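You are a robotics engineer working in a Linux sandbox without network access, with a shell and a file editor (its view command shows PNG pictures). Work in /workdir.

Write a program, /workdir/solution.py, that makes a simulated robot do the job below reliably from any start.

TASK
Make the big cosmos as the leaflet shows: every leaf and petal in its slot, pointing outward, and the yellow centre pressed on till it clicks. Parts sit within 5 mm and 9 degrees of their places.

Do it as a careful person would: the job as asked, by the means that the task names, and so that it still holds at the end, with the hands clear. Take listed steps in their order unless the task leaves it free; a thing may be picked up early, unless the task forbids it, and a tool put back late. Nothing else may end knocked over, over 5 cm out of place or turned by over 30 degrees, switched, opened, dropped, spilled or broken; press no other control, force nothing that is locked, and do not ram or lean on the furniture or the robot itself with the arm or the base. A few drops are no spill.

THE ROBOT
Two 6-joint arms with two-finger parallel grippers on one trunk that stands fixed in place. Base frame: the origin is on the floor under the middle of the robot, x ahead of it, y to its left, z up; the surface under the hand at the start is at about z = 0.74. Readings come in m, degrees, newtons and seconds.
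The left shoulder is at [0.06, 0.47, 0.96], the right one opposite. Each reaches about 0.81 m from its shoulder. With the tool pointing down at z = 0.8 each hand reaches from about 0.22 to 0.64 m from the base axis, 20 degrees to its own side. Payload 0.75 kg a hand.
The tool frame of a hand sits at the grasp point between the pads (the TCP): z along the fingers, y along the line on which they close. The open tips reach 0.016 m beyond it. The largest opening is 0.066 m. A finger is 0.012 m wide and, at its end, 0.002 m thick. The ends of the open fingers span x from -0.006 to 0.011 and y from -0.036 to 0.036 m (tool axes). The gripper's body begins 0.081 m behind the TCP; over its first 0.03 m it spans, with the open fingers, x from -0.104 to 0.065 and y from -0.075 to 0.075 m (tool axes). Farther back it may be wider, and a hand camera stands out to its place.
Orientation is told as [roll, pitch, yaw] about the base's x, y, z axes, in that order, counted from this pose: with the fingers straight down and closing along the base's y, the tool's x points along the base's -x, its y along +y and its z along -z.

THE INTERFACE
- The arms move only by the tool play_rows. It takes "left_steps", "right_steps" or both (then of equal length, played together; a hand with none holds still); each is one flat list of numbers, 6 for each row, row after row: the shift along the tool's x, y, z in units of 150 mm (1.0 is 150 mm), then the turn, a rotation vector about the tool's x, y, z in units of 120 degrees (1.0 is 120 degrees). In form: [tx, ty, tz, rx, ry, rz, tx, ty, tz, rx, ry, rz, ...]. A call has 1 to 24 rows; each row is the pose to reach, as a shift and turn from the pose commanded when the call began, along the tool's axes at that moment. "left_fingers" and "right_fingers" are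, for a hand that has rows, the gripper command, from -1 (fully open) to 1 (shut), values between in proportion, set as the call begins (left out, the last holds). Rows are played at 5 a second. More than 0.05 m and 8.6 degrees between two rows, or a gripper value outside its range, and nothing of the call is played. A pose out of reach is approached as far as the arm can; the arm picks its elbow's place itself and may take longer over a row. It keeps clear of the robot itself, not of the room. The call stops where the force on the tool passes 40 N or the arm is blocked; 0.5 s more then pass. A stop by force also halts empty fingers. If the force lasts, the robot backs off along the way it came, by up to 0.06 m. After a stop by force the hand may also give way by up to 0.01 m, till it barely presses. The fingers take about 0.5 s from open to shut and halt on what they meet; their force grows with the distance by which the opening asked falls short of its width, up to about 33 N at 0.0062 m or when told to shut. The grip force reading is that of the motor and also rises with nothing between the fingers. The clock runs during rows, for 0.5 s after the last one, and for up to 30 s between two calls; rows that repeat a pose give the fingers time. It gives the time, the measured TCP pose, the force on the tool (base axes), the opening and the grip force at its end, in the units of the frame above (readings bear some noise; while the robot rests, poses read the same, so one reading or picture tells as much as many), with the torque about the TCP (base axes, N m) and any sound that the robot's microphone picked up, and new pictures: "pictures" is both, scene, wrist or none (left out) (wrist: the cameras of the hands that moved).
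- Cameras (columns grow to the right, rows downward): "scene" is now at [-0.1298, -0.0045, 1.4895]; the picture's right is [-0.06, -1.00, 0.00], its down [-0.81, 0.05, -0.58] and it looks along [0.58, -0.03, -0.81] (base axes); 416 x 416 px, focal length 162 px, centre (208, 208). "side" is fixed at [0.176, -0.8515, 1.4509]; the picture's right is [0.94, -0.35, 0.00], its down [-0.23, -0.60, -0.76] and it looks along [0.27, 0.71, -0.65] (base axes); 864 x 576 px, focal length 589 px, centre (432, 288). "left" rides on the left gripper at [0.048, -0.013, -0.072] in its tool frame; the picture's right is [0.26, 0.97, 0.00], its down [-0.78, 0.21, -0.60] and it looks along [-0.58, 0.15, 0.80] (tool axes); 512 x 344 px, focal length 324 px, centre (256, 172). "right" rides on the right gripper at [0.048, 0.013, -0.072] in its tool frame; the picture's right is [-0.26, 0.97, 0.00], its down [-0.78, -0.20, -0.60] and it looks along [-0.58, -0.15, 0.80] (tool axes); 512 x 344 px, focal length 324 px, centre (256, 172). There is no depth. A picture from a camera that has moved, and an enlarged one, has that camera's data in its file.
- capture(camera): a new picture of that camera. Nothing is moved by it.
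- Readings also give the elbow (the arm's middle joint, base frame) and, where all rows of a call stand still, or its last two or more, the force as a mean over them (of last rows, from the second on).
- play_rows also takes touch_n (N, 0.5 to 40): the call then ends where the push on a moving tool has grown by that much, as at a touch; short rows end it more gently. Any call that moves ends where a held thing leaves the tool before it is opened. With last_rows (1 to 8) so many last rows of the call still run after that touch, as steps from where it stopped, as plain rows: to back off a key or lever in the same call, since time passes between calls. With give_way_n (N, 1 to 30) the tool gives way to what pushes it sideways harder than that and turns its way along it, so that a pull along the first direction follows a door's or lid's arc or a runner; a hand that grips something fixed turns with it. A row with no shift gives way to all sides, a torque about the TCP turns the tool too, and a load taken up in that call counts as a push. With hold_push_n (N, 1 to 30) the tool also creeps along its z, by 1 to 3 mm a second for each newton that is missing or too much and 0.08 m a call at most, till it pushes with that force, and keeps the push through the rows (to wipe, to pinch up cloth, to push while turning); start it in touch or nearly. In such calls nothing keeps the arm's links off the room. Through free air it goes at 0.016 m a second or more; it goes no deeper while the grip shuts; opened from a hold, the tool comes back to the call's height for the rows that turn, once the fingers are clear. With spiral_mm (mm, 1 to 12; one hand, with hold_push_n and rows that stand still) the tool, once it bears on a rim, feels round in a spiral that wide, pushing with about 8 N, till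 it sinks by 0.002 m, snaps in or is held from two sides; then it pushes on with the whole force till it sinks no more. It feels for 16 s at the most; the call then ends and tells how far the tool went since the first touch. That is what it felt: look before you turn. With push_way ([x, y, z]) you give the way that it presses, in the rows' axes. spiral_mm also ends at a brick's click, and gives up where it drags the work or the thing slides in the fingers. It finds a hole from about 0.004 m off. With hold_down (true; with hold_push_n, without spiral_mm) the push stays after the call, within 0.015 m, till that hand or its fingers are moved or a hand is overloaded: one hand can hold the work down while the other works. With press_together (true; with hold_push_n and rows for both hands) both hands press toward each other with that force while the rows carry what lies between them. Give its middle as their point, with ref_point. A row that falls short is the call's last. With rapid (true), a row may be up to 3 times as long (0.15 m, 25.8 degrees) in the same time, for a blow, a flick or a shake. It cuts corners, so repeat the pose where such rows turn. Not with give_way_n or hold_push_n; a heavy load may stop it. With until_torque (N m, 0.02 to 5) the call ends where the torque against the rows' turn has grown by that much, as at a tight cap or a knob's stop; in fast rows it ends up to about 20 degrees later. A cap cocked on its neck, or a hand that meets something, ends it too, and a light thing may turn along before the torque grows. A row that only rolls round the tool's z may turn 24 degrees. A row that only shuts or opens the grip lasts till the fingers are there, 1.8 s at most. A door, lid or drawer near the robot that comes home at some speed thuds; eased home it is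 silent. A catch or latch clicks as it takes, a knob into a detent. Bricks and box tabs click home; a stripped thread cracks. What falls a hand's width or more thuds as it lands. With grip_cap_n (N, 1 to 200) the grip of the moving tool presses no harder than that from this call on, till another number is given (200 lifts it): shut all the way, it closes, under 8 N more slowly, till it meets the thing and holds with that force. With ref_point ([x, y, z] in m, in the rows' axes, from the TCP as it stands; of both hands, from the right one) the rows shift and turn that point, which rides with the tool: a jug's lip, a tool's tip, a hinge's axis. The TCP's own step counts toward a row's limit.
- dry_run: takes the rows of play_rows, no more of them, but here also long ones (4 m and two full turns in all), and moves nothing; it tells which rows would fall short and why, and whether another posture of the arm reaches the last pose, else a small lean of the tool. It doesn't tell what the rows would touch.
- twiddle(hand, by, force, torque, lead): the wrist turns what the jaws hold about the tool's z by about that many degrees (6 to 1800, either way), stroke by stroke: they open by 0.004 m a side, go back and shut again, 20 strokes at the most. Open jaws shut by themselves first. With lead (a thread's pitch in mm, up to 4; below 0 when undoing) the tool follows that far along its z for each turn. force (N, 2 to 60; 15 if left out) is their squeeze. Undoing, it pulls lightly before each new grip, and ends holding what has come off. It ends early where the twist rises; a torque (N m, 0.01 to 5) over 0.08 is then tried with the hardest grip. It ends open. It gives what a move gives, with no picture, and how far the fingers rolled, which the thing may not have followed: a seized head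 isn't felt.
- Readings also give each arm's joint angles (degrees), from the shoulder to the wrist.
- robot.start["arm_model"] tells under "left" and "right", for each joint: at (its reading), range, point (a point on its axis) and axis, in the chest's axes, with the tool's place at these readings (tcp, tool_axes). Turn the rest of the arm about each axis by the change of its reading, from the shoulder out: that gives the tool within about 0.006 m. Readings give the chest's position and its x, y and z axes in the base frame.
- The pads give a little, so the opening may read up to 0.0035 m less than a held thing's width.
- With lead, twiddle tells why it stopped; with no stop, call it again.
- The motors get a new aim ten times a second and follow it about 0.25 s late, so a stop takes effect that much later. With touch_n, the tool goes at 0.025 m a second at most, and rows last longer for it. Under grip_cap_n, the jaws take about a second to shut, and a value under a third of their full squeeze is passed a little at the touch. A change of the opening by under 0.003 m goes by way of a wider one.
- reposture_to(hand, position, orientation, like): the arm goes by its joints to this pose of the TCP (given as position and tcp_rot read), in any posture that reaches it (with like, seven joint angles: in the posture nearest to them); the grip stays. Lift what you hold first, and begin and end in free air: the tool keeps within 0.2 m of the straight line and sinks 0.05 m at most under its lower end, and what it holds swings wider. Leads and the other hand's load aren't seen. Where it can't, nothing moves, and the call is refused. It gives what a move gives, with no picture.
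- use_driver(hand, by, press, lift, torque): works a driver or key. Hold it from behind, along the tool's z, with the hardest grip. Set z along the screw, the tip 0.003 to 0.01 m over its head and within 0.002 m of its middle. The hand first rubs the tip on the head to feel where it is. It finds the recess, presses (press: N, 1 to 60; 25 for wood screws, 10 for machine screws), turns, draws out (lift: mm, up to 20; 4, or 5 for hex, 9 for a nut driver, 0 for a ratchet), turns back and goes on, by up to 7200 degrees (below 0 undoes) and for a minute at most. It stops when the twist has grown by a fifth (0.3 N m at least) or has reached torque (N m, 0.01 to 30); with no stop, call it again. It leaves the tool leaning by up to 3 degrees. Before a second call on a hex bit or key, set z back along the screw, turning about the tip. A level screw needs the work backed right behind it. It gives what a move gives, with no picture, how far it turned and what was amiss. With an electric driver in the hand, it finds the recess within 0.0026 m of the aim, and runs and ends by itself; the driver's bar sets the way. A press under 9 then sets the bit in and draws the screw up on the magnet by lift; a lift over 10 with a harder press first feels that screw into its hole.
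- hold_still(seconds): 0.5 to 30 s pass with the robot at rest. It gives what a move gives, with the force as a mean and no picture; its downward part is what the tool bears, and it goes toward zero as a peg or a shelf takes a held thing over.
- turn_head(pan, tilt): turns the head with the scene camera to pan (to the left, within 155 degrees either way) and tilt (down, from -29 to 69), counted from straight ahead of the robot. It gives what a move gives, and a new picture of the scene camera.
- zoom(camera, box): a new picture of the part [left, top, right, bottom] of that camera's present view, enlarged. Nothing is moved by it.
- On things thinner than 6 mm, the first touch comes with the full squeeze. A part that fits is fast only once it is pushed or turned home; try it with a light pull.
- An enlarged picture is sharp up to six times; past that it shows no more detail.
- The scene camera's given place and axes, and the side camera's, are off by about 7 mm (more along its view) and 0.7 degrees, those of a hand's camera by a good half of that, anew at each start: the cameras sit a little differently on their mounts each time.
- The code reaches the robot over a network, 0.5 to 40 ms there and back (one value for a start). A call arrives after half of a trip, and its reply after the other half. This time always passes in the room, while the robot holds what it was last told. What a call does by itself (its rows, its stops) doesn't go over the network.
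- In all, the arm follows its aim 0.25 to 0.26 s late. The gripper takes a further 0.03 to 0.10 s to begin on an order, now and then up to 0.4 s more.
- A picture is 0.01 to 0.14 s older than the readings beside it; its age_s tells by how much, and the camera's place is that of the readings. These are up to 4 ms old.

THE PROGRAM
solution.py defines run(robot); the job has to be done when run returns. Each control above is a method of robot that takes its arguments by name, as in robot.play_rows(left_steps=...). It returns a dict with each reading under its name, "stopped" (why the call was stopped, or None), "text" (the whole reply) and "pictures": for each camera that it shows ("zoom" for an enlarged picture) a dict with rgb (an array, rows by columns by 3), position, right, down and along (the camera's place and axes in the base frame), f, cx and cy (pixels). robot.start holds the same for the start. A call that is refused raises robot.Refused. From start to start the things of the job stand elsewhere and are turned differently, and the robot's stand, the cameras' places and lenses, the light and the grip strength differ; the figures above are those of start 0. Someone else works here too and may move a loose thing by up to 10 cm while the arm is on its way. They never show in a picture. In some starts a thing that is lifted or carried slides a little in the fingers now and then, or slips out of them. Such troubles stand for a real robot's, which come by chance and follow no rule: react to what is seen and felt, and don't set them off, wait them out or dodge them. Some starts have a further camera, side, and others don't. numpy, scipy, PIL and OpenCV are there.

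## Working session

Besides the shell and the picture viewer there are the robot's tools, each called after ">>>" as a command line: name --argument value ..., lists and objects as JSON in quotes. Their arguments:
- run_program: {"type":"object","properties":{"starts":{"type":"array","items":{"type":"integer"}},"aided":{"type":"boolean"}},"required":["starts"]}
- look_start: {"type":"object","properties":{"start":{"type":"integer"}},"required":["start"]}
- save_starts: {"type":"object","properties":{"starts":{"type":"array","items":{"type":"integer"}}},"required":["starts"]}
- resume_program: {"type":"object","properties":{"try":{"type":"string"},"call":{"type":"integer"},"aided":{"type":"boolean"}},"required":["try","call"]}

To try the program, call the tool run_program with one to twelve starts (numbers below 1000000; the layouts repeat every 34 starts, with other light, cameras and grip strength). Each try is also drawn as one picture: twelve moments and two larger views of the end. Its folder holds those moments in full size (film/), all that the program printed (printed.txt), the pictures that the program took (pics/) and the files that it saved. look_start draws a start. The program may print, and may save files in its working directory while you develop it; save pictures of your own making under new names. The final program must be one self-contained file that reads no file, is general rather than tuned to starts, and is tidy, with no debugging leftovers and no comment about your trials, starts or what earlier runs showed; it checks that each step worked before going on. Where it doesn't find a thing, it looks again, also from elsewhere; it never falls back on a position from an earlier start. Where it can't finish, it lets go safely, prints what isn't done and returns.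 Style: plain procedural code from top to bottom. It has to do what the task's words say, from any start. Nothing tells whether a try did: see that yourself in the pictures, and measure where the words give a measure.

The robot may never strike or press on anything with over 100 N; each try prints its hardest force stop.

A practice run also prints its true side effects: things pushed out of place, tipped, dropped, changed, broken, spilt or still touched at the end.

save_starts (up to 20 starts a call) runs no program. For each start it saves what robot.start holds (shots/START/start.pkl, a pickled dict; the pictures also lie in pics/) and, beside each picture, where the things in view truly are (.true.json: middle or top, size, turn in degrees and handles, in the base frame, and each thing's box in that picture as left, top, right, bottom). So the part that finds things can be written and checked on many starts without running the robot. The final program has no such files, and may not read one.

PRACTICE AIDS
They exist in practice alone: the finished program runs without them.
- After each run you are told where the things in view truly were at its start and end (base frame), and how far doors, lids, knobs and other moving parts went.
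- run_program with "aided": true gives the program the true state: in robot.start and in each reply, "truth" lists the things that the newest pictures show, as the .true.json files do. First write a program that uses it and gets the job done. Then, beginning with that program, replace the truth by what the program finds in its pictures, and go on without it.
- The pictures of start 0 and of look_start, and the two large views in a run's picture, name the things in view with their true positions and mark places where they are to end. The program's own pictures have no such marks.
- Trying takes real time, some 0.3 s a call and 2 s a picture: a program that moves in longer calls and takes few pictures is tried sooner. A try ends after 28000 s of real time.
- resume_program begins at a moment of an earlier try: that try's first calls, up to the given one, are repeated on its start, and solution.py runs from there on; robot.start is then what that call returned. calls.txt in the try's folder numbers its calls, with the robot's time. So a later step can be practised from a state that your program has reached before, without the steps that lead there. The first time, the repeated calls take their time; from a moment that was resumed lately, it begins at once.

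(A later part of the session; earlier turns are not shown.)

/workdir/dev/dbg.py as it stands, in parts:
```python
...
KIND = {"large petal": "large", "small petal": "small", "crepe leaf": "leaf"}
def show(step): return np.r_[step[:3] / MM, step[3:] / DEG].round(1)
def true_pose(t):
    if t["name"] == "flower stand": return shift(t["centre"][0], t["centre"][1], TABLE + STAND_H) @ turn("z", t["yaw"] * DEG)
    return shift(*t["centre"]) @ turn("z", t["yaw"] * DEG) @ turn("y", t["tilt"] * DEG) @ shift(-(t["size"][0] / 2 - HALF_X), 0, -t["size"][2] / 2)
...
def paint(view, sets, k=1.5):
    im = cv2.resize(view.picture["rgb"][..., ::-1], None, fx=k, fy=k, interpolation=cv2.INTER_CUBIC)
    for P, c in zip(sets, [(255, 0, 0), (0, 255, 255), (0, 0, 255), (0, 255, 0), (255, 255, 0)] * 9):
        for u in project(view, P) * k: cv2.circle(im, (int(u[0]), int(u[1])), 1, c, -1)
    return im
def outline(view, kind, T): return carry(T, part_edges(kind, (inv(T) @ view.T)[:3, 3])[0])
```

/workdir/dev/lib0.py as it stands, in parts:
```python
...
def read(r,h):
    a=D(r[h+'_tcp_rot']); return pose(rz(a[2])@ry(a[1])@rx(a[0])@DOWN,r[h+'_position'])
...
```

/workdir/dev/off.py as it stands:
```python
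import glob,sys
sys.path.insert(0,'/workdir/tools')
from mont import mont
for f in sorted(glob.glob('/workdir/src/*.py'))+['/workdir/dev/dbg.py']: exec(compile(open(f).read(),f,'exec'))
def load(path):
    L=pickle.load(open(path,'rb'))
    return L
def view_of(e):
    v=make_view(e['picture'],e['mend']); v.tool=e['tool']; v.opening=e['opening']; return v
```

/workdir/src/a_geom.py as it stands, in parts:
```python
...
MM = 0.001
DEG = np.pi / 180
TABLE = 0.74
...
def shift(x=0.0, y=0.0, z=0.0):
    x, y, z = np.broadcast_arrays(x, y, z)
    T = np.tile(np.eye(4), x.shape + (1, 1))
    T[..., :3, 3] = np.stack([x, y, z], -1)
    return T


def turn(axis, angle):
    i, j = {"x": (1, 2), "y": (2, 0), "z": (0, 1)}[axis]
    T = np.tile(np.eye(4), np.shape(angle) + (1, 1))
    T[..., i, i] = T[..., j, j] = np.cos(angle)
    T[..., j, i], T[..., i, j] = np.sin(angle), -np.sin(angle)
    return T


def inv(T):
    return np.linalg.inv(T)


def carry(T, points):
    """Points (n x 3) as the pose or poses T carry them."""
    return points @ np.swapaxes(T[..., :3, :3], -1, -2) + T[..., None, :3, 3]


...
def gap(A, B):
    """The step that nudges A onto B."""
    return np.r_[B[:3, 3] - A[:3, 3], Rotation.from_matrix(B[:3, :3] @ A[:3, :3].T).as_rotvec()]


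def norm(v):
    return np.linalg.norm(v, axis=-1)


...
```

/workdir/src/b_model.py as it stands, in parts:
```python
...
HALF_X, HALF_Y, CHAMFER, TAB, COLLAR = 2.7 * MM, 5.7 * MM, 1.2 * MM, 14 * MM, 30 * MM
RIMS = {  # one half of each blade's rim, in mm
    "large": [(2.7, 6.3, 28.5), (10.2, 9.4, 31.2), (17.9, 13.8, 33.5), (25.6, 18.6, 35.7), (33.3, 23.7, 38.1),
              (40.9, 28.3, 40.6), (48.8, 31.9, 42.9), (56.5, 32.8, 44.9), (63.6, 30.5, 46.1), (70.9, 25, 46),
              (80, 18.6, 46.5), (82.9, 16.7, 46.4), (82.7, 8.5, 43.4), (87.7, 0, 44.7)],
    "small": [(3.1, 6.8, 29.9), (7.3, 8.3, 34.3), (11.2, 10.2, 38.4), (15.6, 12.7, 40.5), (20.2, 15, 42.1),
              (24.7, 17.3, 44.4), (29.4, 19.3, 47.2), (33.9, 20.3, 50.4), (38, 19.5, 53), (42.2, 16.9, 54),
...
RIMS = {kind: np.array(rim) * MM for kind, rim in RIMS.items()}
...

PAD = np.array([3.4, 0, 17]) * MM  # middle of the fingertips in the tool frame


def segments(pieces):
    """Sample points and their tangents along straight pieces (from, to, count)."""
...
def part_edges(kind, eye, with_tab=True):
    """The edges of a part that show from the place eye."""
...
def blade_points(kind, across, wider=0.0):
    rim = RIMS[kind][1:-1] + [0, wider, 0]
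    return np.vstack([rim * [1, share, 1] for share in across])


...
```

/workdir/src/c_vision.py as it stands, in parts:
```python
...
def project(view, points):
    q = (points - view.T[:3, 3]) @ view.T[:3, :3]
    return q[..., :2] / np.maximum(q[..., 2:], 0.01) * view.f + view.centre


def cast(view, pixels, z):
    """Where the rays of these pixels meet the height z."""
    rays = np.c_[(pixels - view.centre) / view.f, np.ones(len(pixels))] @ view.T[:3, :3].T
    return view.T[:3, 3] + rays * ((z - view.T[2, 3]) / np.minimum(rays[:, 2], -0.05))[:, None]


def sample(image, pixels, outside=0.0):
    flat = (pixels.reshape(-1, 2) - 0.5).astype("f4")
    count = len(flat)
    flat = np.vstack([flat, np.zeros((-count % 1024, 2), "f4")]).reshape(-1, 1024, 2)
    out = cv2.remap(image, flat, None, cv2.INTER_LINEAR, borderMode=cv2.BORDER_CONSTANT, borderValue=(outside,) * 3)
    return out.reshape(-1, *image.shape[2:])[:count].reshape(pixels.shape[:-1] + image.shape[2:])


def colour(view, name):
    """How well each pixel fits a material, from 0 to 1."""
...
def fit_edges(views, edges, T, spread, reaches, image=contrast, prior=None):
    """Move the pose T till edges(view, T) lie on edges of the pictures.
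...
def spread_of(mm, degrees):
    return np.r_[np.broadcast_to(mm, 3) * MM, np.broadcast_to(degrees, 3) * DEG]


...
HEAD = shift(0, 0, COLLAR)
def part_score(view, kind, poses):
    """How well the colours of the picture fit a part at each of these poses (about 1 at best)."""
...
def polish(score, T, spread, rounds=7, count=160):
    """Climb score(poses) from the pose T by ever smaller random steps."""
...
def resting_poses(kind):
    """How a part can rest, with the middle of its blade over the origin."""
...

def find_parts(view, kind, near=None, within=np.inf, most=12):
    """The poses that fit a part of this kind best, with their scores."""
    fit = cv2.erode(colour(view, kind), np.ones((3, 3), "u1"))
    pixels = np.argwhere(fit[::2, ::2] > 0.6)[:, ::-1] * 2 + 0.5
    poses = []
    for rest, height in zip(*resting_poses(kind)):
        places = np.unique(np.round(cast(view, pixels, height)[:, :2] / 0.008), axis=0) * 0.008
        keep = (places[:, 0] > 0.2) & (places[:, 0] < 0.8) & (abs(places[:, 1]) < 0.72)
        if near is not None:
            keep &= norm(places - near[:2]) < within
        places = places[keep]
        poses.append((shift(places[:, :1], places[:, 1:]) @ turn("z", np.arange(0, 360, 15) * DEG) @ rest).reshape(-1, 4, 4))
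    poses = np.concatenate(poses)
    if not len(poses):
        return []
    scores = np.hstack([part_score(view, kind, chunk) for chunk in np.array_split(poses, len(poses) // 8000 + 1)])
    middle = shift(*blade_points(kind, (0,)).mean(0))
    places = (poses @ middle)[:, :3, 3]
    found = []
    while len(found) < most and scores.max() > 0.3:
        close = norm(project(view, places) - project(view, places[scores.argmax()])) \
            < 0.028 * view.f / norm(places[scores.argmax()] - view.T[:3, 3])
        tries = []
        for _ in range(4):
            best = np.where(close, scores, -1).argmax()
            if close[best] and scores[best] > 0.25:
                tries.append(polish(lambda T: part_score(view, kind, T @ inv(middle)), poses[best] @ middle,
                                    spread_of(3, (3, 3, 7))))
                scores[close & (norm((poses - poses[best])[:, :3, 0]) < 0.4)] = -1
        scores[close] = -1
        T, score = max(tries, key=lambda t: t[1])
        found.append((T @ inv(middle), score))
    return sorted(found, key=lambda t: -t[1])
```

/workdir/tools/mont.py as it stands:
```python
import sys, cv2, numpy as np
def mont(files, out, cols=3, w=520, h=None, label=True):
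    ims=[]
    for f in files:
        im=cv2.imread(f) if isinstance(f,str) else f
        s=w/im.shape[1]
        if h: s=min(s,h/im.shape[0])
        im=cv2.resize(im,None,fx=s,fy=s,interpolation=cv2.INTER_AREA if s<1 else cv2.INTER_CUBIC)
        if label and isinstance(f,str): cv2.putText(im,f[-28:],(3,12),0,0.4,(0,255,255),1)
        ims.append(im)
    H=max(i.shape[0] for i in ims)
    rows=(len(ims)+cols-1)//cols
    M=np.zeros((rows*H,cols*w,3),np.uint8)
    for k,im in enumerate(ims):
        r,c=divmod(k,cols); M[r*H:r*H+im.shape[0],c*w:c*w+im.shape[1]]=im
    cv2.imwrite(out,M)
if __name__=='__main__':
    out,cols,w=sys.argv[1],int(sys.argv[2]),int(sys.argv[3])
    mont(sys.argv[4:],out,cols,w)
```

```bash
cd /workdir; cat > dev/t1.py <<'E'
exec(open('/workdir/dev/off.py').read())
ims=[]
for run in sys.argv[1:]:
    L=load(f'/workdir/runs/{run}/log.pkl'); t0=time.time()
    truth=L[0]['truth']
    for e in L:
        if e['tag']!='tile': continue
        v=view_of(e); sets=[]
        for kind in RIMS:
            for T,s in find_parts(v,kind):
                tr=[true_pose(t) for t in truth if KIND.get(t['name'])==kind]
                P=min(tr,key=lambda P:norm((P@HEAD-T@HEAD)[:3,3])); g=show(gap(P@HEAD,T@HEAD))
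                if s>.35: print(kind[:3],round(s,2),g,end=' | ')
                if s>.45: sets.append(outline(v,kind,T))
        ims.append(paint(v,sets,1)); print()
    print(run,time.time()-t0,v.f)
mont(ims,'/workdir/tmp/a.png',4,416)
E
python dev/t1.py 008_start3 008_start8 008_start14 008_start15
```

```text
lar 1.04 [12.1  0.4  5.8 -1.7 -0.5  1.1] | lar 1.03 [14.4  0.9  3.2  5.9  1.1  4.1] | lar 1.0 [19.1  5.2 -2.5  2.   0.9 -1.8] | lar 0.86 [11.1 -4.8 12.8  4.4  3.1  0.8] | lar 0.85 [15.3 -3.7 17.5 -6.1 33.6  8.2] | lar 0.79 [22.5  1.9 -4.6  8.  15.6 16.7] | lar 0.78 [14.5 -3.  16.7 -9.8 41.7 18. ] | lar 0.69 [14.7  4.2  2.7 -3.1 -2.7 18.1] | lar 0.67 [ 26.8  11.6  -5.5  -2.3   1.  -15. ] | lar 0.64 [ 62.3  30.6   0.3 -13.8  34.2  -5.4] | lar 0.64 [  18.9    1.1    3.1  -33.8   -1.8 -155.7] | lar 0.58 [ 25.8  12.4 -12.2  -0.8   3.7 -35.3] | sma 0.51 [122.9 775.2   9.9   2.8  14.4  54.5] | sma 0.51 [  96.8  761.7    8.6  -63.2  -10.7 -124.2] | sma 0.42 [ 107.4  767.2    6.6  -25.    -9.8 -144.2] | 
lar 1.04 [19.2  5.6 -6.  -3.  -2.9 -0.5] | lar 1.03 [ 29.1   7.6 -16.9   3.1  -3.1  -1. ] | lar 1.02 [18.   3.1 -0.9 -0.4 -0.7  0.7] | lar 1.01 [16.3  3.9 -1.   6.4 -0.1 -2. ] | lar 0.93 [18.   3.6  1.9 -0.6 -1.9  3.2] | lar 0.83 [ 5.9 -4.2 14.2  3.3  0.7 -3.6] | lar 0.82 [ 17.5   0.8  10.1 -17.5  34.2   5.9] | lar 0.79 [  3.    2.   17.4   7.  -10.6   6.4] | lar 0.78 [16.  -0.8  8.9  2.4 36.1 16.6] | lar 0.76 [15.5  0.6 10.  -6.8 40.3 17.2] | lar 0.65 [227.5 -60.6  21.4  40.6 -22.  149.8] | lar 0.62 [-36.5 -31.3  17.8  12.7  12.9 118.1] | sma 0.67 [111.3 302.5  19.6  -1.2  23.6   8.8] | sma 0.63 [145.7 287.   20.3 -37.1 -26.8 -99. ] | sma 0.62 [161.5 218.4   5.9  -1.1  -0.7 157.2] | sma 0.61 [150.3 218.1  14.2  -6.7   5.6 144.1] | sma 0.61 [62.9 79.7 17.8 -5.3 19.5 31.3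] | sma 0.58 [151.1 152.1   0.3   1.5 -13.  -34.2] | sma 0.58 [142.4 370.8  16.3  15.8  11.5 -26.6] | sma 0.58 [ 86.4 169.4  11.1   2.7 -12.6 -56.3] | sma 0.58 [140.6 151.4   9.3   3.5 -11.7 -32.7] | sma 0.55 [113.4 571.5  19.4   1.9  14.5  44.2] | sma 0.55 [108.8 155.4  17.   12.4  14.3 -73.1] | sma 0.49 [-38.4 422.5   8.9 -32.9  16.6 -37.8] | lea 0.69 [105.5 258.6  -8.   10.1  23.6  56.7] | lea 0.68 [ 98.6 257.5  -2.7  -6.   21.9 -34.3] | lea 0.65 [141.4 205.8   3.6  -3.7  -2.6  45.2] | lea 0.65 [143.3 309.4  -4.2  12.9  -7.7 -13.9] | lea 0.6 [142.5 298.1 -12.1   7.5  21.8  19.8] | lea 0.6 [124.8 229.8  -3.    7.4  18.8  -7.1] | lea 0.59 [123.9 228.1  -0.5  23.9   5.1 164.2] | lea 0.57 [ 125.2  294.8    1.5   -2.4    1.1 -110.5] | lea 0.57 [ 129.6  290.1   -6.9  -12.2   16.  -143.3] | lea 0.52 [198.7 204.2 -12.1  -6.   11.9  71.1] | lea 0.5 [ 363.   358.6    1.9  -14.7    1.3 -144.4] | 
lar 0.98 [ 8.5  3.3 11.3  4.3 -3.1  4.6] | lar 0.65 [ -28.9  -70.6    3.2   29.6   29.2 -174.8] | lar 0.62 [ 170.  -221.2   14.1   37.6  -13.4  147. ] | lar 0.55 [ 168.1 -226.1    7.1  -33.6  -11.3 -143.7] | lar 0.47 [ -8.9 -14.7   9.5 -25.2  16.  -13.9] | lar 0.38 [-36.3 -60.2   0.7 -13.9 -10.1 117.4] | lar 0.37 [-31.5 -29.2  15.3   4.5   3.3  65.9] | sma 1.02 [14.7  3.4 -4.  -2.4 -0.3  2.8] | sma 0.94 [15.   1.1 -2.2 -1.4 -4.  -1.1] | sma 0.91 [ 3.6  1.7 12.8  7.6  2.1  7.6] | sma 0.9 [ 3.7  2.8 13.9 -5.1  8.   0.3] | sma 0.89 [10.   1.7  4.5  4.7  6.6  4.8] | sma 0.61 [ 50.4 -36.6  17.3  -6.1  21.   29.6] | sma 0.58 [139.3 -54.4  16.5  47.8 -20.7 150.9] | sma 0.58 [ 58.2  35.2  18.9   9.5  15.5 -23. ] | sma 0.57 [ 78.3 168.2  15.3   9.8   9.9 -30.9] | sma 0.56 [ 33.2 -46.9  -1.7  -3.8  18.2 175.5] | sma 0.54 [ 72.4  99.   16.7 -43.9 -20.2 -95.1] | sma 0.51 [107.5 145.5  25.   22.2   1.9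 -83.1] | lea 1.09 [11.9  3.2  3.  -2.6  5.6 -2.8] | lea 0.95 [27.2 -5.1 -7.1  3.   5.   4.5] | lea 0.75 [ 92.  -25.7  -3.1 -34.4  23.8 165.5] | lea 0.69 [ 88.3 256.3   8.2  10.5  44.   23.1] | lea 0.68 [ 84.5 258.6  13.4   9.   45.6  18.3] | lea 0.66 [104.7 257.3  -7.6  -3.5  23.6 -33.6] | lea 0.61 [144.9 207.    4.5  -6.    0.8  44.3] | lea 0.55 [224.3 283.8  -3.4  17.3  26.5 -74.5] | lea 0.53 [ 55.2 -25.1   2.7  -6.1  -3.3 139.3] | lea 0.53 [173.  280.5  14.8   6.9  49.5  13.8] | 
lar 0.66 [  46.5 -610.3   14.    20.1    4.3   67.2] | lar 0.62 [  48.5 -600.8   19.8   17.8   -0.6   51.1] | sma 0.6 [  74.1 -235.4   14.9  -20.4    9.  -162.6] | sma 0.56 [  76.6 -351.    10.9  -24.     2.6 -165.4] | sma 0.55 [ 141.1 -336.7   17.9   31.6   21.9   12.8] | sma 0.54 [  70.7 -345.5   15.   -17.7   13.  -154.6] | sma 0.53 [  67.1 -326.9   22.1  -24.1    2.9  -92. ] | sma 0.53 [  78.5 -359.2    7.2   -7.2   14.2  -74.4] | sma 0.46 [  80.1 -361.6   14.   -16.3   47.2  129.4] | sma 0.45 [ 161.3 -446.5    9.2   12.1   -3.    -7.4] | sma 0.44 [  89.1 -406.3   20.5   35.5  -43.9 -144.3] | sma 0.44 [ 160.9 -325.1   -1.9    3.4   -7.2  -18.6] | sma 0.41 [  73.8 -269.3   15.7  -20.9    7.4 -164.5] | lea 1.09 [10.9  2.   3.3  3.4 -3.8 -1. ] | lea 1.06 [ 0.8  5.2 13.9  7.3 -7.4 -0.2] | lea 0.83 [   0.1  -47.6   12.4   -5.3   45.2 -170.7] | 
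008_start3 13.51112174987793 1032.0
lar 1.03 [-15.4  -4.4   3.6  -1.4   3.8   4.5] | lar 0.96 [-11.3  -5.3   2.2  -2.4   2.9   3.6] | lar 0.94 [  2.4   4.  -14.1  -0.2   4.    7.2] | lar 0.9 [-4.5  0.9 -7.8  0.1  1.3  0.2] | lar 0.82 [-7.6 -6.8 11.1 -7.6 42.9 22.3] | lar 0.81 [  9.6   5.8 -12.5   3.8  12.4   5.4] | lar 0.8 [-18.2  -8.2  14.6  -9.9  36.5  15.9] | lar 0.79 [-1.8 -0.7 -2.9 -1.6 11.1  1. ] | lar 0.75 [-14.6 -13.1  18.9  -2.   39.6  20.1] | lar 0.74 [-14.4 -11.4  18.8  -2.1  40.4   5.5] | lar 0.62 [32.8 -9.7 -9.1 -3.3 19.  23.3] | lar 0.53 [-80.9  19.7  -7.5 -25.3  -0.4 175.5] | sma 0.38 [280.1 623.    5.   -0.6  -4.2  87. ] | 
lar 1.01 [  1.3   4.5 -13.8  -0.3   1.    1.1] | lar 1.01 [-14.6  -3.9   3.4  -3.3   3.8   4.1] | lar 0.96 [-10.1   0.7  -1.6  -3.6   2.3   2. ] | lar 0.96 [-6.1  1.2 -5.6 -2.6  2.8  2.9] | lar 0.96 [-3.5  1.6 -6.7  5.7  2.  -0.3] | lar 0.86 [ -4.8   1.9  -1.1  -5.6 -14.1  -1.9] | lar 0.85 [-7.  -1.7 -1.5  0.2  3.7  2. ] | lar 0.78 [-16.5  -0.9  23.8 -13.6  43.6   9. ] | lar 0.78 [-10.3  -4.1  15.3 -16.6  38.8   9.6] | lar 0.77 [-6.8 -0.3  7.6 -5.4 32.3  4.9] | lar 0.76 [-19.4  -9.4  16.4  -4.9  33.8  16.3] | lar 0.72 [-8.7 -5.6  8.1 -9.5 39.3 21.5] | sma 0.66 [283.9   3.9  20.7   4.8  19.3  80.1] | sma 0.64 [ 345.5  267.4   12.9  -55.5   39.6 -143. ] | sma 0.64 [278.7 455.9  12.7 -32.8 -33.4  51.4] | sma 0.62 [ 344.   163.8    8.1    7.2   22.4 -177.7] | sma 0.62 [346.7 164.6   6.3  -9.9 -19.3 178. ] | sma 0.6 [293.1  50.3  14.7  11.7 -56.5 153.6] | sma 0.58 [328.7  92.2  18.1  17.5  -1.3 -29.8] | sma 0.58 [317.9 249.4  14.5   9.8  13.2  52.1] | sma 0.53 [282.8 452.7  17.1  -0.9  17.1  80.2] | sma 0.51 [300.6 162.   11.  -45.1  16.1 -60.9] | sma 0.49 [294.6 276.   19.4   8.7  18.1  32.7] | lea 0.65 [-22.4 146.9   4.6   2.1  12.6 168.6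] | lea 0.64 [   4.5  112.6    7.5   46.7  -12.1 -140.2] | lea 0.63 [ -38.3  148.6   20.9   26.4   13.8 -113.7] | lea 0.62 [ 22.8 199.6   7.8 -36.3  21.9 161.9] | lea 0.6 [ -20.9  149.     8.2    9.8   11.8 -116.1] | lea 0.53 [ -43.8  149.3   22.7  -13.8    5.2 -143.4] | lea 0.47 [ 82.2 102.5   2.9   9.8  13.7 -87.6] | lea 0.43 [ 11.4 178.6  -2.3 -20.1  16.  161.8] | 
lar 0.62 [ 177.8 -193.9   12.4   11.6   41.8  -36.9] | lar 0.61 [ 182.5 -196.5    8.5  -11.2   41.5   21. ] | sma 0.97 [-3.9  4.5  1.1 -0.  -1.1  1.2] | sma 0.9 [  9.8   0.7 -14.4  -3.    2.1  -2.4] | sma 0.82 [-1.9 11.4  4.1 -0.6  5.1 -6.6] | sma 0.68 [ 2.3 10.5  5.   5.7 51.7 -9.6] | sma 0.64 [-21.8  67.4   0.1  -2.2  49.  159.2] | sma 0.6 [ 362.3  -96.2    6.3  -40.7   47.3 -137. ] | sma 0.58 [269.  -86.4  19.5   4.6  19.4  81.3] | sma 0.52 [308.5 -14.1  -3.9   3.   -4.3  -4.8] | lea 1.07 [-16.5  17.6  12.   -6.7   2.3  -5.6] | lea 0.99 [ -82.5   33.2    6.    19.8   -5.7 -176.7] | lea 0.88 [  -2.3   78.2    8.9   -1.    -7.7 -158.3] | lea 0.76 [-83.3  34.6   2.7 -41.1  16.7 168.8] | lea 0.71 [-54.5  11.9  22.    1.5  28.5  -7.1] | lea 0.62 [ -12.3  148.8   -7.2    7.     9.8 -127.2] | lea 0.6 [-35.  146.1  26.7  30.8  -3.9 172.5] | lea 0.59 [  17.    99.7   10.9   32.6   -1.4 -129.1] | lea 0.58 [  3.1 120.1   1.1  18.8  40.7 -20.1] | lea 0.57 [   0.9  174.1    2.    57.8   -3.2 -148.6] | lea 0.51 [  66.   185.7   -9.9    6.9  -13.4 -178.2] | lea 0.41 [  -4.9  120.9   15.4    9.9   -0.1 -137.7] | 
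lar 0.64 [  59.8 -696.7   21.6  -15.5   42.6 -153.9] | lar 0.64 [  67.1 -702.6   13.7  -23.7   38.5 -164.6] | sma 1.03 [-3.7 12.1  8.2  1.1  8.7 -7.2] | sma 0.9 [-3.9 13.3 12.6 -3.3  4.6  1. ] | sma 0.89 [-3.  14.4  6.4 -0.2 15.6 -4.9] | sma 0.8 [  2.1   8.9   7.   13.6  61.7 -26.4] | sma 0.74 [ -3.6  13.2   9.3 -15.   -7.4  -4.4] | sma 0.57 [255.5 -57.8   4.2  16.2  56.  -27.2] | sma 0.54 [ 313.9 -150.2   11.8   20.5   36.6  -37.5] | sma 0.53 [ 256.3 -173.4   14.1   12.2  -19.8  135.3] | sma 0.5 [ 246.9 -142.    17.   -25.    -5.2 -136.2] | sma 0.47 [ 246.9 -162.8   10.7  -59.6   21.   137. ] | sma 0.46 [ 305.9 -115.6   20.3  -24.6   -7.9 -130.8] | sma 0.45 [ 253.8 -102.7    9.4   -8.7   52.1   58.1] | 
008_start8 11.686809539794922 970.2
lar 0.95 [ -2.8 -20.7  16.6   1.3 -11.3  12.1] | lar 0.92 [  8.4 -12.   -1.8   1.2  -6.   13.5] | lar 0.85 [ 14.5  -2.2 -13.8   0.3  -7.9   1.7] | lar 0.81 [ 12.9 -10.   -6.9   3.8   7.7  16. ] | lar 0.79 [  1.  -17.5   9.7   2.7  36.   29.1] | lar 0.59 [ 59.5 -15.   -7.5   2.1  28.4  39.9] | lar 0.58 [-10.3  26.    2.3  -4.5   0.8 -49.6] | lar 0.51 [ -18.9   45.1    2.1   -3.6  -50.3 -148.7] | sma 0.4 [ 232.5  764.6   16.9  -16.4    8.2 -100.2] | sma 0.4 [ 201.3  753.5    1.2    2.1    0.6 -103.4] | 
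lar 1.05 [ 9.2 -7.3 -4.7  2.3 -0.6  0.8] | lar 1.04 [10.4 -5.8 -7.9 -4.4 -1.3 -0.6] | lar 1.03 [  5.  -11.9   1.4   0.5   2.1   3.9] | lar 1.03 [ 6.6 -4.9  0.6 -0.2 -1.7  1.3] | lar 1.03 [  3.4 -10.9   2.8  -0.    0.4  -0.2] | lar 1.01 [ 18.6  -2.8 -22.8   2.2  -3.3  -1.7] | lar 0.99 [  2.8 -10.1   8.6  -5.3   4.    1.2] | lar 0.83 [  9.9 -10.7   6.3   4.2  33.7   9. ] | lar 0.81 [  4.4 -11.4  12.2  -1.4  44.7  17.1] | lar 0.81 [ 11.5 -11.3   3.4  -1.5  29.2   9.8] | lar 0.8 [ -1.9 -17.2  17.   -1.5  41.   21.4] | lar 0.8 [  3.7 -17.   10.2   1.5  40.3  25.6] | sma 0.72 [264.6 444.9   2.2  22.9  10.9 -90.9] | sma 0.61 [ 186.7  576.4   21.9   43.7  -34.  -128.5] | sma 0.61 [225.4 436.2   7.2  -6.2  16.8 -86. ] | sma 0.6 [ 49.6 400.9   2.3 -13.   -8.8 116.1] | sma 0.58 [ 174.   260.8   21.8  -13.8   22.8 -157. ] | sma 0.58 [ 191.6  584.1    6.3   12.   -16.6 -126.8] | sma 0.56 [186.  297.2  11.6 -14.    0.5 -90.1] | sma 0.55 [ 36.3 331.9   8.3   1.1 -11.8 -54. ] | sma 0.54 [223.3 579.3  15.2  -1.4  19.5  48.3] | sma 0.54 [  4.8 220.6   3.8  -3.7   4.7  58.9] | sma 0.53 [179.2 281.9  18.6 -22.7   3.4 -99.5] | sma 0.51 [  84.   481.5    6.8  -61.9  -27.6 -152.2] | lea 0.69 [176.5  26.2  12.4  -6.7 -38.2 124.3] | lea 0.66 [267.3  75.9   7.9 -15.   -2.2  31.8] | lea 0.66 [ 308.    19.4   14.5    9.5  -11.5 -157.8] | lea 0.62 [174.9  27.2   8.8 -22.9 -22.8  82. ] | lea 0.57 [200.5  46.4  12.1   5.    3.6 105.8] | lea 0.55 [359.9 208.7  29.6  13.2  25.5 104. ] | 
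lar 0.7 [ -3.5 -11.   19.3  11.8  -8.2   3.6] | lar 0.69 [-23.2 -78.5  13.2  12.5  10.  128.8] | lar 0.65 [-10.9 -28.8  25.1  20.8   8.2  39.6] | lar 0.62 [ 202.2 -192.3   13.1   -7.8   46.6   42.2] | lar 0.62 [ 203.2 -189.6   11.5   18.6   40.8  -17.8] | lar 0.61 [ 196.  -192.7   17.9   -4.3   45.3   41.7] | lar 0.59 [ 287.7 -172.3   18.3    3.9   52.6   21.7] | lar 0.57 [-23.  -77.9  20.   -5.2  24.6 154.9] | lar 0.56 [ 235.5 -222.7  -11.6    4.3    6.9   17.7] | lar 0.49 [ 229.3 -216.5   -3.4   -1.    22.5   -4.1] | sma 1.02 [ 6.4 -7.3  0.4  5.4  1.3  2.3] | sma 1.01 [ 6.5 -7.3 -0.7 -1.2  1.5  1.9] | sma 1.0 [  9.7 -10.3  -2.2   2.5  -3.3  -2.9] | sma 0.87 [ 7.  -9.   0.6 -3.2 -2.3  0.2] | sma 0.84 [ 14.8  -8.6  -1.9  -1.8  52.1 -17.1] | sma 0.81 [ 16.3  -8.2  -5.2   7.4  49.1 -15.3] | sma 0.61 [ -15.4  177.8   18.7  -52.1  -23.7 -147.8] | sma 0.6 [  88.2  168.    15.3  -37.3  -37.9 -148.2] | sma 0.59 [  -8.5  172.3   13.   -49.7  -42.5 -150.2] | sma 0.53 [ 20.  146.2   7.    0.6 -11.9 -25.1] | sma 0.48 [ -26.4   17.2   12.4   -3.7   19.9 -162.5] | sma 0.4 [ -7.7 254.1   6.4  53.9 -11.4 105.6] | lea 1.09 [-1.9 -6.5 13.1  5.9 -0.7  6.2] | lea 0.87 [  -3.   -70.2   14.5   -4.7   43.8 -169.4] | lea 0.85 [  5.8  -5.4   5.7 -12.8  -0.  -14. ] | lea 0.64 [220.4 -28.9  15.1 -18.7 -35.  113.5] | lea 0.63 [176.5  25.8  14.1 -10.7 -31.8 123.7] | lea 0.62 [222.7  72.7  17.9 -19.4 -19.8  51.2] | lea 0.61 [173.1  26.5  10.4 -32.3 -13.2  32.7] | lea 0.57 [217.3  -3.6  -5.4  -2.9  -6.5  58.2] | lea 0.55 [274.8  71.3  12.1   9.4  10.2  45.1] | lea 0.54 [269.5 -29.9   7.8   0.    8.3 119. ] | lea 0.53 [166.5  26.6  22.7  11.7  16.4  90.8] | lea 0.42 [201.8  54.3  15.2 -28.   -2.7  35.6] | 
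lar 0.35 [ 115.8 -729.4   11.8   -9.9   24.6 -129.8] | sma 1.02 [ 6.2 -5.3 -1.4 -2.5  2.8 -9. ] | sma 0.95 [ 8.1 -8.   0.7 -5.4 -3.2  2. ] | sma 0.9 [ 12.6  -7.4   0.6  10.3  47.7 -12.5] | sma 0.6 [ 17.7 -11.1   3.3  -3.8  54.8 -24. ] | sma 0.58 [  50.9 -136.7   12.7    8.6   -6.5  125.3] | sma 0.55 [ 135.8 -250.2   16.6   18.8   38.5  -58.2] | sma 0.53 [  55.4 -282.6   16.3   31.3   41.3  -72.4] | sma 0.52 [  49.2 -236.9   16.5  -25.9   -7.6 -155.6] | sma 0.47 [ 145.4 -136.9   17.3   16.    43.9  -48.1] | sma 0.45 [ 161.4 -245.7   -3.3    1.4    4.3 -109.5] | sma 0.41 [  48.2 -175.5   16.6   23.2   -0.9  131.8] | sma 0.39 [ 143.9 -175.5   12.4   10.3   -8.9  -10.7] | lea 1.0 [-61.8  42.4   9.2 -19.5  11.  176.1] | lea 0.99 [-63.3  43.7  11.1 -21.5  10.1 175.7] | lea 0.67 [-7.1 10.2 10.4  2.4  3.5  9.4] | lea 0.64 [-24.6  15.   33.9  -4.   -9.2 -12.1] | 
008_start14 11.922669649124146 1008.5
lar 1.01 [-1.4 11.6 -2.6  0.1 -1.3  0.5] | lar 0.86 [ 13.8  18.4 -16.2  13.   -0.9   1.7] | lar 0.86 [-18.8   9.8   9.7  -3.8 -15.  -11.6] | lar 0.81 [ -3.4   7.5   9.3 -13.6  31.7   6.1] | lar 0.63 [-2.  12.9  1.5 -5.2  2.9 12.5] | lar 0.63 [  8.6 -53.3  23.9  -6.7  18.6 137.3] | lar 0.62 [ -7.  -54.7   3.5   6.7  -2.5  80.7] | lar 0.62 [14.9 14.7 10.5  2.7  8.4 39.9] | lar 0.61 [  9.9  18.8 -15.6  -5.7   5.6  20.3] | lar 0.58 [-2.4  9.2 15.6 -5.2 37.1 24.7] | lar 0.45 [ 51.  -24.   -8.9   4.1  28.  -17.9] | lar 0.45 [ 55.7  28.5  -3.1 -21.   14.1  97.9] | 
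lar 1.05 [-3.2 11.8  1.6  0.4  2.3  1.6] | lar 1.01 [ 12.2  14.8 -19.4   6.1  -1.    0.1] | lar 0.95 [  6.9  15.  -13.3  -3.2  -1.7   0.2] | lar 0.93 [-4.4  8.9  3.6 -3.2  0.7  1. ] | lar 0.92 [-9.5 13.9  4.5  2.2 -6.8  2.1] | lar 0.91 [-4.4 12.7  6.  -1.4  1.8 -3.8] | lar 0.8 [-1.1  9.6 13.9  0.2 40.4 10.1] | lar 0.77 [-13.4  -4.5  10.5  15.9  -6.2  10.5] | lar 0.75 [-2.2  7.5 11.8 -6.6 42.2 15.9] | lar 0.7 [ 2.   9.1  1.6 -0.9 34.8 16.4] | lar 0.66 [31.2  4.4 -3.6 -2.9 -1.4 61.1] | lar 0.57 [-61.2 -47.1   1.5  -5.7 -26.2 163. ] | sma 0.63 [299.1 554.   10.3  -2.8  54.4 103.1] | sma 0.5 [303.6 547.    4.9 -10.5   3.9  65. ] | lea 0.76 [-23.3 194.1  26.2 -11.4  26.4 -72.8] | lea 0.67 [-40.9 193.5  38.  -11.6  24.2 -76.5] | lea 0.63 [  3.3 191.1  -1.2  38.7 -21.3 -67.2] | lea 0.63 [-11.7 194.2  -2.4  21.3 -35.4 -75.2] | lea 0.62 [ 33.8 230.8   6.   23.   35.3 132.5] | lea 0.61 [ 40.1 228.7  -6.8  12.9 -20.7 -80.1] | 
lar 0.89 [ -5.5   6.9   7.5 -18.9  -0.5 -14.7] | lar 0.59 [-17.6   0.9  21.7   2.1  -7.3 -12.4] | lar 0.58 [-49.3 -21.8   0.9  10.2   2.  127.2] | lar 0.44 [-68.1 -44.3  11.4  -6.3 -15.1 167.8] | sma 0.98 [ -9.7  15.6  10.4  -9.4  -9.4 -10.2] | sma 0.98 [ 1.2 16.3 -0.5 -1.6 -1.   0.6] | sma 0.81 [ 13.4  16.4  -6.1 -10.8  13.2  -5.4] | sma 0.7 [ 50.2 -19.5  18.2   4.4  44.  -36.7] | sma 0.56 [310.4 116.5   7.8  36.6  41.3  33.2] | sma 0.45 [  20.9   40.4   13.6  -44.4   -6.1 -163. ] | lea 1.05 [-12.5  22.1  10.8  -9.9  -2.8  -7.9] | lea 0.9 [  -4.6   79.9   -3.    15.3   -1.  -158.5] | lea 0.62 [ 28.3 142.7  14.1  23.  -22.2 -55.8] | lea 0.62 [  25.4  239.2   24.    14.6  -29.3 -111.5] | lea 0.61 [-28.8  43.2  23.3  31.5   0.4  29.3] | lea 0.61 [  37.7  239.7   12.1   15.   -31.7 -111.7] | lea 0.57 [   7.2  202.2    9.7   18.2  -10.7 -142. ] | lea 0.56 [ 26.9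 224.2   3.1  31.   40.1 125.3] | lea 0.44 [  18.9  216.7   10.3   11.5  -10.9 -111.6] | lea 0.38 [ -5.6  11.8  -5.9  19.   -1.9 -26.4] | 
lar 0.63 [  18.1 -660.6   19.3   16.    10.9   92.7] | lar 0.44 [  35.  -638.3   26.    10.6   -4.7   28.9] | sma 0.99 [ 2.2 15.8 -0.1 -3.6  1.4  2.1] | sma 0.9 [-13.   26.4  10.5   7.3   3.2   9.8] | sma 0.89 [-4.1 23.8  5.8  4.3 -0.1  2.7] | sma 0.87 [-11.8  25.5  12.5  -1.9   9.1 -43.9] | sma 0.78 [-20.2  36.   23.2  14.   14.4  22.1] | sma 0.66 [ 62.7 -24.3   7.1  -0.   33.7 -71.3] | sma 0.65 [ -45.2 -114.1   15.5   18.2    2.8   28.2] | sma 0.63 [  -7.9   26.4    4.8  -38.3   57.9 -134.8] | sma 0.62 [ 23.2  27.4 -12.9  -8.1  12.6 -33.1] | sma 0.59 [ 41.  -37.2  21.6   3.8  16.6  35.8] | sma 0.52 [ 55.3 -73.2  11.9   4.2  16.2  29.2] | sma 0.45 [  21.4   33.1    7.8  -55.6   -9.6 -169.5] | lea 0.39 [ -2.8  11.   -8.3  16.4   0.  -32.4] | 
008_start15 9.960909605026245 1027.1
```

View /workdir/tmp/a.png

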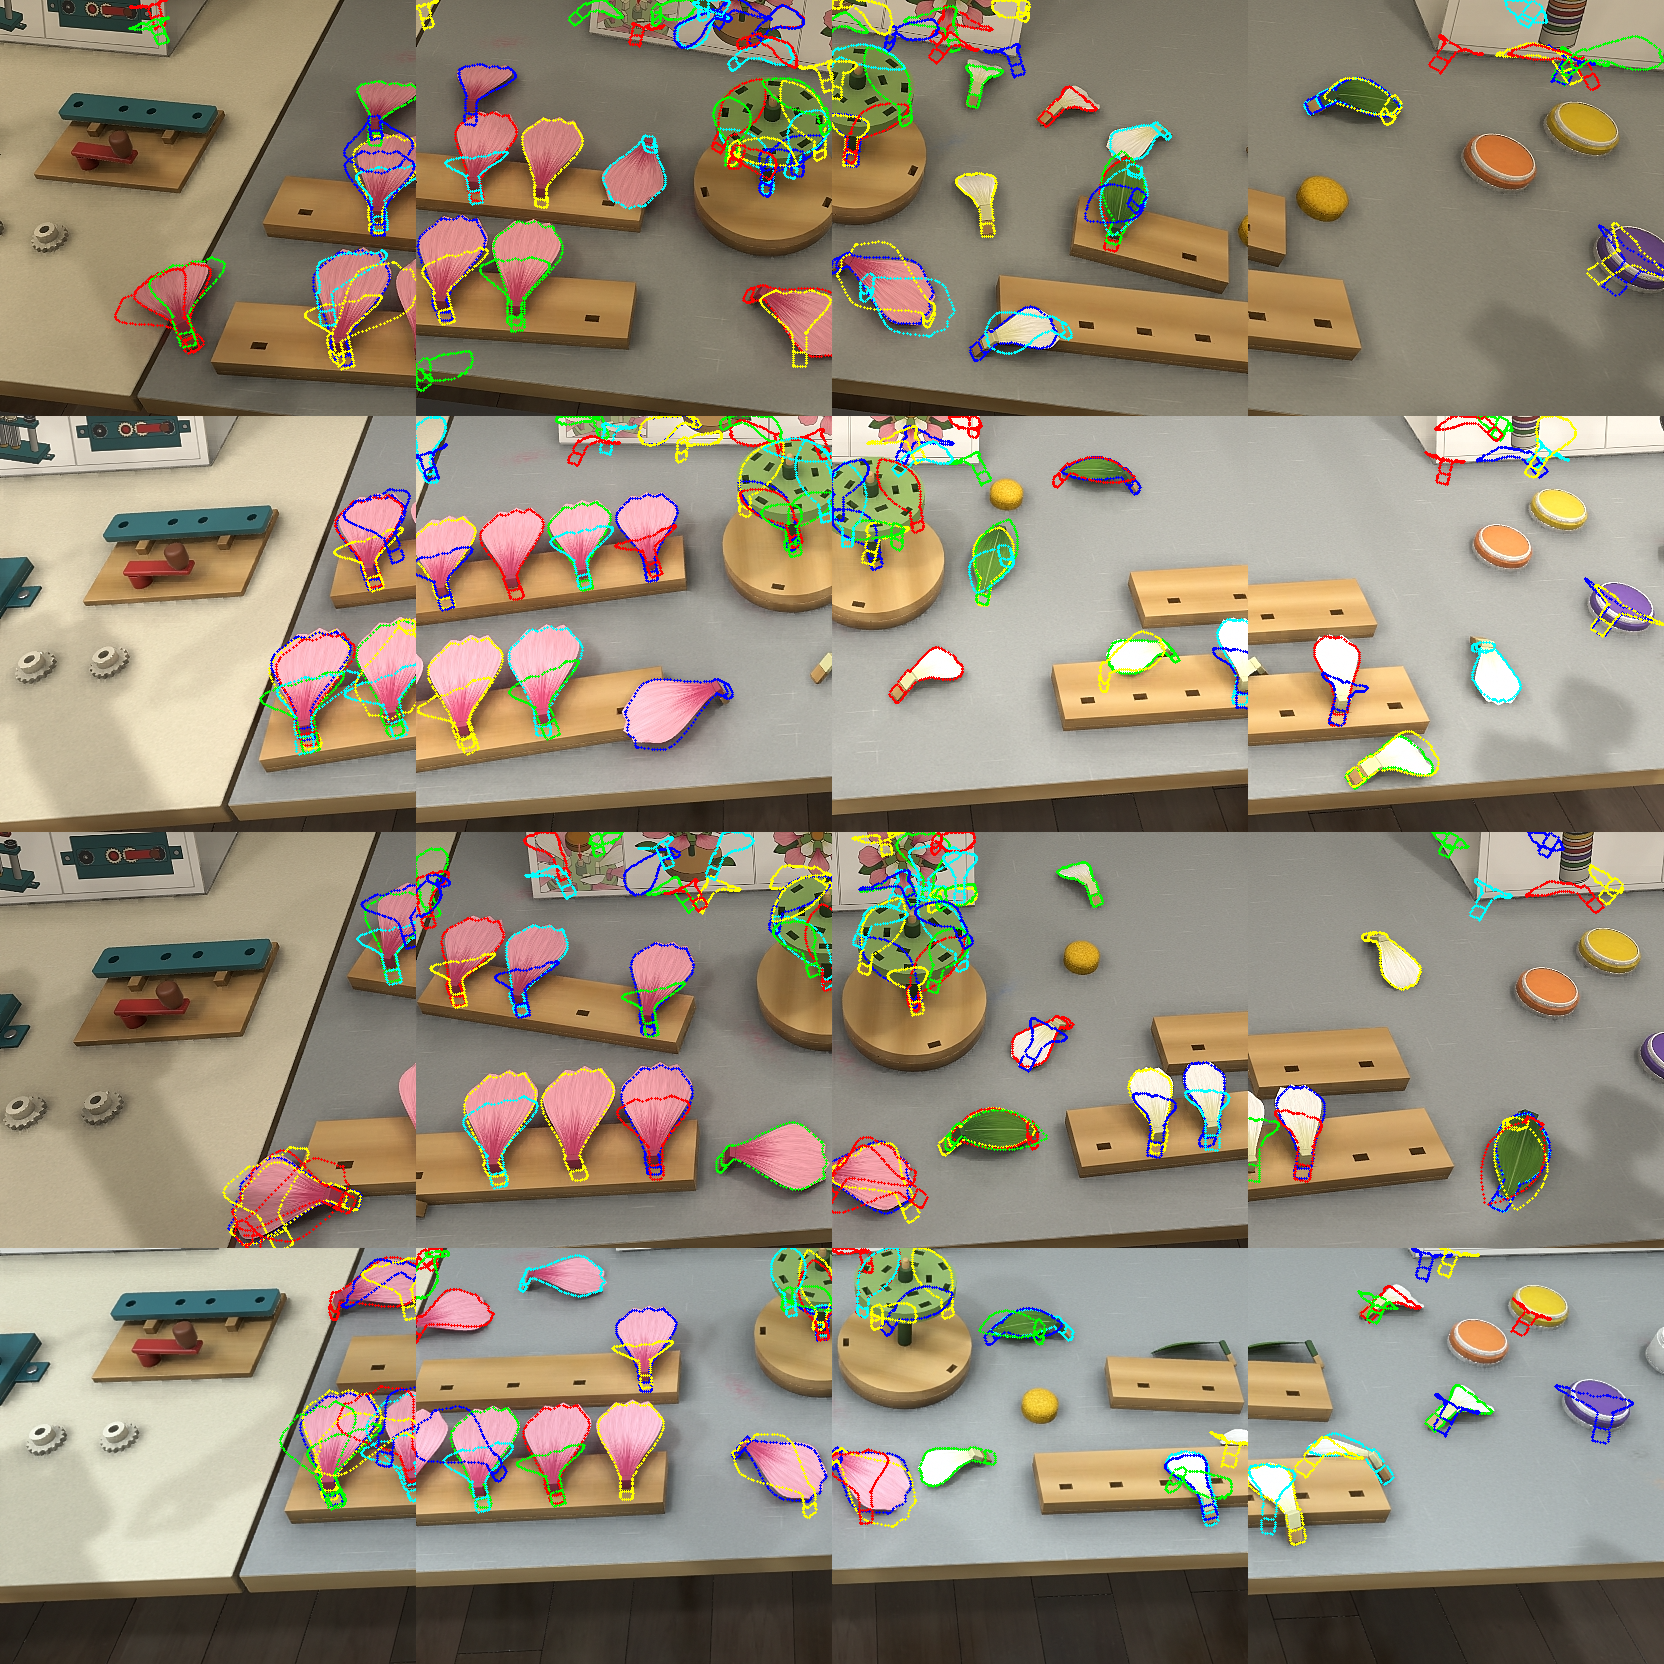

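```bash
cd /workdir; python - <<'E'
import re
s=open('src/c_vision.py').read()
i=s.index('def find_parts(')
s=s[:i]+'''def find_parts(view, kind, near=None, within=np.inf, most=12):
    """The poses that fit a part of this kind best, with their scores. What one explains is wiped for the next."""
    view = Record(**{**vars(view), "maps": {**view.maps, kind: colour(view, kind).copy()}})
    pixels = np.argwhere(view.maps[kind][::2, ::2] > 0.6)[:, ::-1] * 2 + 0.5
    poses = []
    for rest, height in zip(*resting_poses(kind)):
        places = np.unique(np.round(cast(view, pixels, height)[:, :2] / 0.008), axis=0) * 0.008
        keep = (places[:, 0] > 0.2) & (places[:, 0] < 0.8) & (abs(places[:, 1]) < 0.72)
        if near is not None:
            keep &= norm(places - near[:2]) < within
        places = places[keep]
        spins = turn("z", np.arange(0, 360, 15) * DEG)
        poses.append((shift(places[:, :1], places[:, 1:]) @ spins @ rest).reshape(-1, 4, 4))
    poses = np.concatenate(poses)
    if not len(poses):
        return []
    scores = np.hstack([part_score(view, kind, chunk) for chunk in np.array_split(poses, len(poses) // 8000 + 1)])
    middle = shift(*blade_points(kind, (0,)).mean(0))
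    places = (poses @ middle)[:, :3, 3]
    found = []
    while len(found) < most and scores.max() > 0.35:
        distance = norm(places - places[scores.argmax()])
        left, tries = np.where(distance < 0.035, scores, -1), []
        while len(tries) < 5 and left.max() > 0.3:
            first = poses[left.argmax()]
            tries.append(polish(lambda T: part_score(view, kind, T @ inv(middle)), first @ middle,
                                spread_of(3, (3, 3, 7))))
            left[norm((poses - first)[:, :3, 0]) < 0.35] = -1
        T, score = max(tries, key=lambda t: t[1])
        found.append((T @ inv(middle), score))
        wipe(view, kind, found[-1][0])
        around = (distance < 0.09) & (scores > 0.3)
        scores[around] = np.minimum(scores[around], part_score(view, kind, poses[around]))
        scores[distance < 0.01] = -1
    return sorted(found, key=lambda t: -t[1])


def wipe(view, kind, T):
    body = np.vstack([RIMS[kind], RIMS[kind] * [1, -1, 1], [(0, HALF_Y, TAB), (0, -HALF_Y, TAB)]])
    cv2.fillConvexPoly(view.maps[kind], cv2.convexHull(project(view, carry(T, body)).astype("i4")), 0)


def fit_part(views, kind, T, spread, reaches=(3, 2, 1.2, 0.8, 0.6)):
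    def edges(view, T):
        points, tangents = part_edges(kind, (inv(T) @ view.T)[:3, 3] + [0, 0, COLLAR], with_tab)
        points = points - [0, 0, COLLAR]
        seen = ~behind_fingers(view, carry(T, points))
        return points[seen], tangents[seen]

    with_tab = T[2, 2] < 0.985 or T[2, 3] > TABLE + 0.03
    T, share = fit_edges(views, edges, T @ HEAD, spread, np.array(reaches) * MM)
    return T @ inv(HEAD), share


def behind_fingers(view, points):
    """Which of these points the hand's own fingers hide, or nearly so."""
    if "fingers" not in view.maps:
        mask = np.zeros(view.light.shape, "u1")
        for side in (1, -1):
            corners = (FINGER + [0, view.opening / 2, 0]) * [1, side, 1]
            cv2.fillConvexPoly(mask, cv2.convexHull(project(view, carry(view.tool, corners)).astype("i4")), 1)
        dark = (view.light < -0.8) & (abs(view.red) < 0.3)
        view.maps["fingers"] = cv2.dilate(mask & dark, np.ones((5, 5), "u1")).astype("f4")
    return sample(view.maps["fingers"], project(view, points), 1.0) > 0.3
'''
open('src/c_vision.py','w').write(s)
s=open('src/b_model.py').read()
s=s.replace('''in the tool frame
''','''in the tool frame
FINGER = np.array([(8.5, 0, 17.4), (-1.5, 0, 17.4), (8.6, 2.5, 16.6), (-1.5, 2.5, 16.6),  # y from its inner face
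                   (-24, 6, -45), (22, 6, -45), (-24, 28, -45), (22, 28, -45)]) * MM
''')
open('src/b_model.py','w').write(s)
E
cat > dev/t2.py <<'E'
exec(open('/workdir/dev/off.py').read())
ims=[]
for run in sys.argv[1:]:
    L=load(f'/workdir/runs/{run}/log.pkl'); t0=time.time()
    for e in L:
        if e['tag']!='part': continue
        v=view_of(e); kind=e['kind']; P=e['P']
        f=find_parts(v,kind,carry(P,blade_points(kind,(0,))).mean(0),.035,1)
        if not f: print('none'); ims.append(paint(v,[])); continue
        T,s=f[0]; U,sh=fit_part([v],kind,T,spread_of(5,6))
        print(len(ims),kind[:3],round(s,2),round(sh,2),show(gap(P@HEAD,U@HEAD)),show(gap(T@HEAD,U@HEAD))[:3])
        ims.append(paint(v,[outline(v,kind,U)],1))
    print(run,time.time()-t0)
mont(ims[:20],'/workdir/tmp/a.png',4,420)
E
python dev/t2.py 008_start3 008_start14 008_start8
```

```text
0 lar 1.03 0.9 [ 2.6  0.5 -2.  -0.6 -1.4  0.9] [1.4 1.6 1.1]
1 lar 0.92 0.98 [-1.  -6.4 -1.5 -2.1 -2.   0.8] [-1.  -1.5  3. ]
2 lar 1.05 0.89 [ 2.  -2.8 -1.2 -1.2 -1.7  1.1] [1.5 1.2 1.5]
3 sma 1.02 0.75 [ 1.7  0.7 -3.7 -1.8 -1.8  3.8] [-0.3 -2.5  0.5]
4 sma 1.0 0.79 [ 1.8  5.4  5.3 -3.7 -2.4  4.4] [-1.9  1.2  5.3]
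5 lea 1.09 0.97 [ 3.8  3.9 -0.3 -1.1 -1.2  5.3] [2.2 0.8 0.9]
6 lea 1.1 0.95 [-0.4 -6.3 -6.  -1.1 -1.2  3.3] [ 0.6 -2.6 -0.9]
008_start3 2.690325975418091
7 lar 1.01 0.83 [  0.1  -7.1   0.4  -2.2 -15.1   9.1] [-0.5 -1.4 -6.6]
8 lar 0.97 0.96 [-3.5 -0.6 -1.9 -1.2  1.   0.6] [-1.1 -1.9  2.4]
9 lar 1.01 0.98 [-0.7 -0.5 -0.9 -1.6  0.5  0.1] [ 2.4 -0.3  0.2]
10 lar 1.05 0.94 [-6.4  0.  -0.8 -1.2  2.5 -0.2] [-0.4 -2.  -2.5]
11 lar 1.04 0.98 [-2.4  0.3 -2.  -1.5  1.3 -0.2] [ 2.2 -0.8  0.8]
12 sma 0.92 0.69 [ 1.  -0.3  2.1 -2.2  3.  -0.8] [0.9 0.5 0.6]
13 sma 0.97 0.7 [-0.3 -0.4  2.6 -2.3  3.4 -1. ] [  2.5  -1.1 -10.1]
14 lea 1.1 0.93 [ 0.8 -0.7 -2.  -2.9 -1.4  0.1] [-2.1  1.6 -4.6]
008_start14 2.482588768005371
15 lar 0.98 0.95 [ 2.4 -3.1  0.2  1.  -1.8 -1.8] [ 4.1  0.5 -5.3]
16 lar 1.01 0.93 [ 0.5 -1.8 -2.9  0.2 -2.  -1.7] [-0.6  2.4 -1.7]
17 lar 0.95 0.98 [ 2.9 -2.3 -0.8  1.3 -2.2 -1.6] [-0.9 -2.   1.8]
18 lar 0.96 0.98 [ 1.9 -3.4 -0.9  1.1 -2.3 -1.5] [ 2.6 -0.5 -1.7]
19 sma 1.03 0.82 [-7.8  7.7 -4.5  4.9  1.8 -3.8] [-1.2  1.5 -1.2]
20 sma 0.55 0.26 [  58.6  -30.    14.9  -32.1   44.7 -124. ] [-1.6 -0.3 -0. ]
21 sma 0.95 0.83 [-2.8  5.7  0.6  3.3 -0.3 -5.9] [-1.7  1.9  4.9]
008_start8 2.1155683994293213
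```

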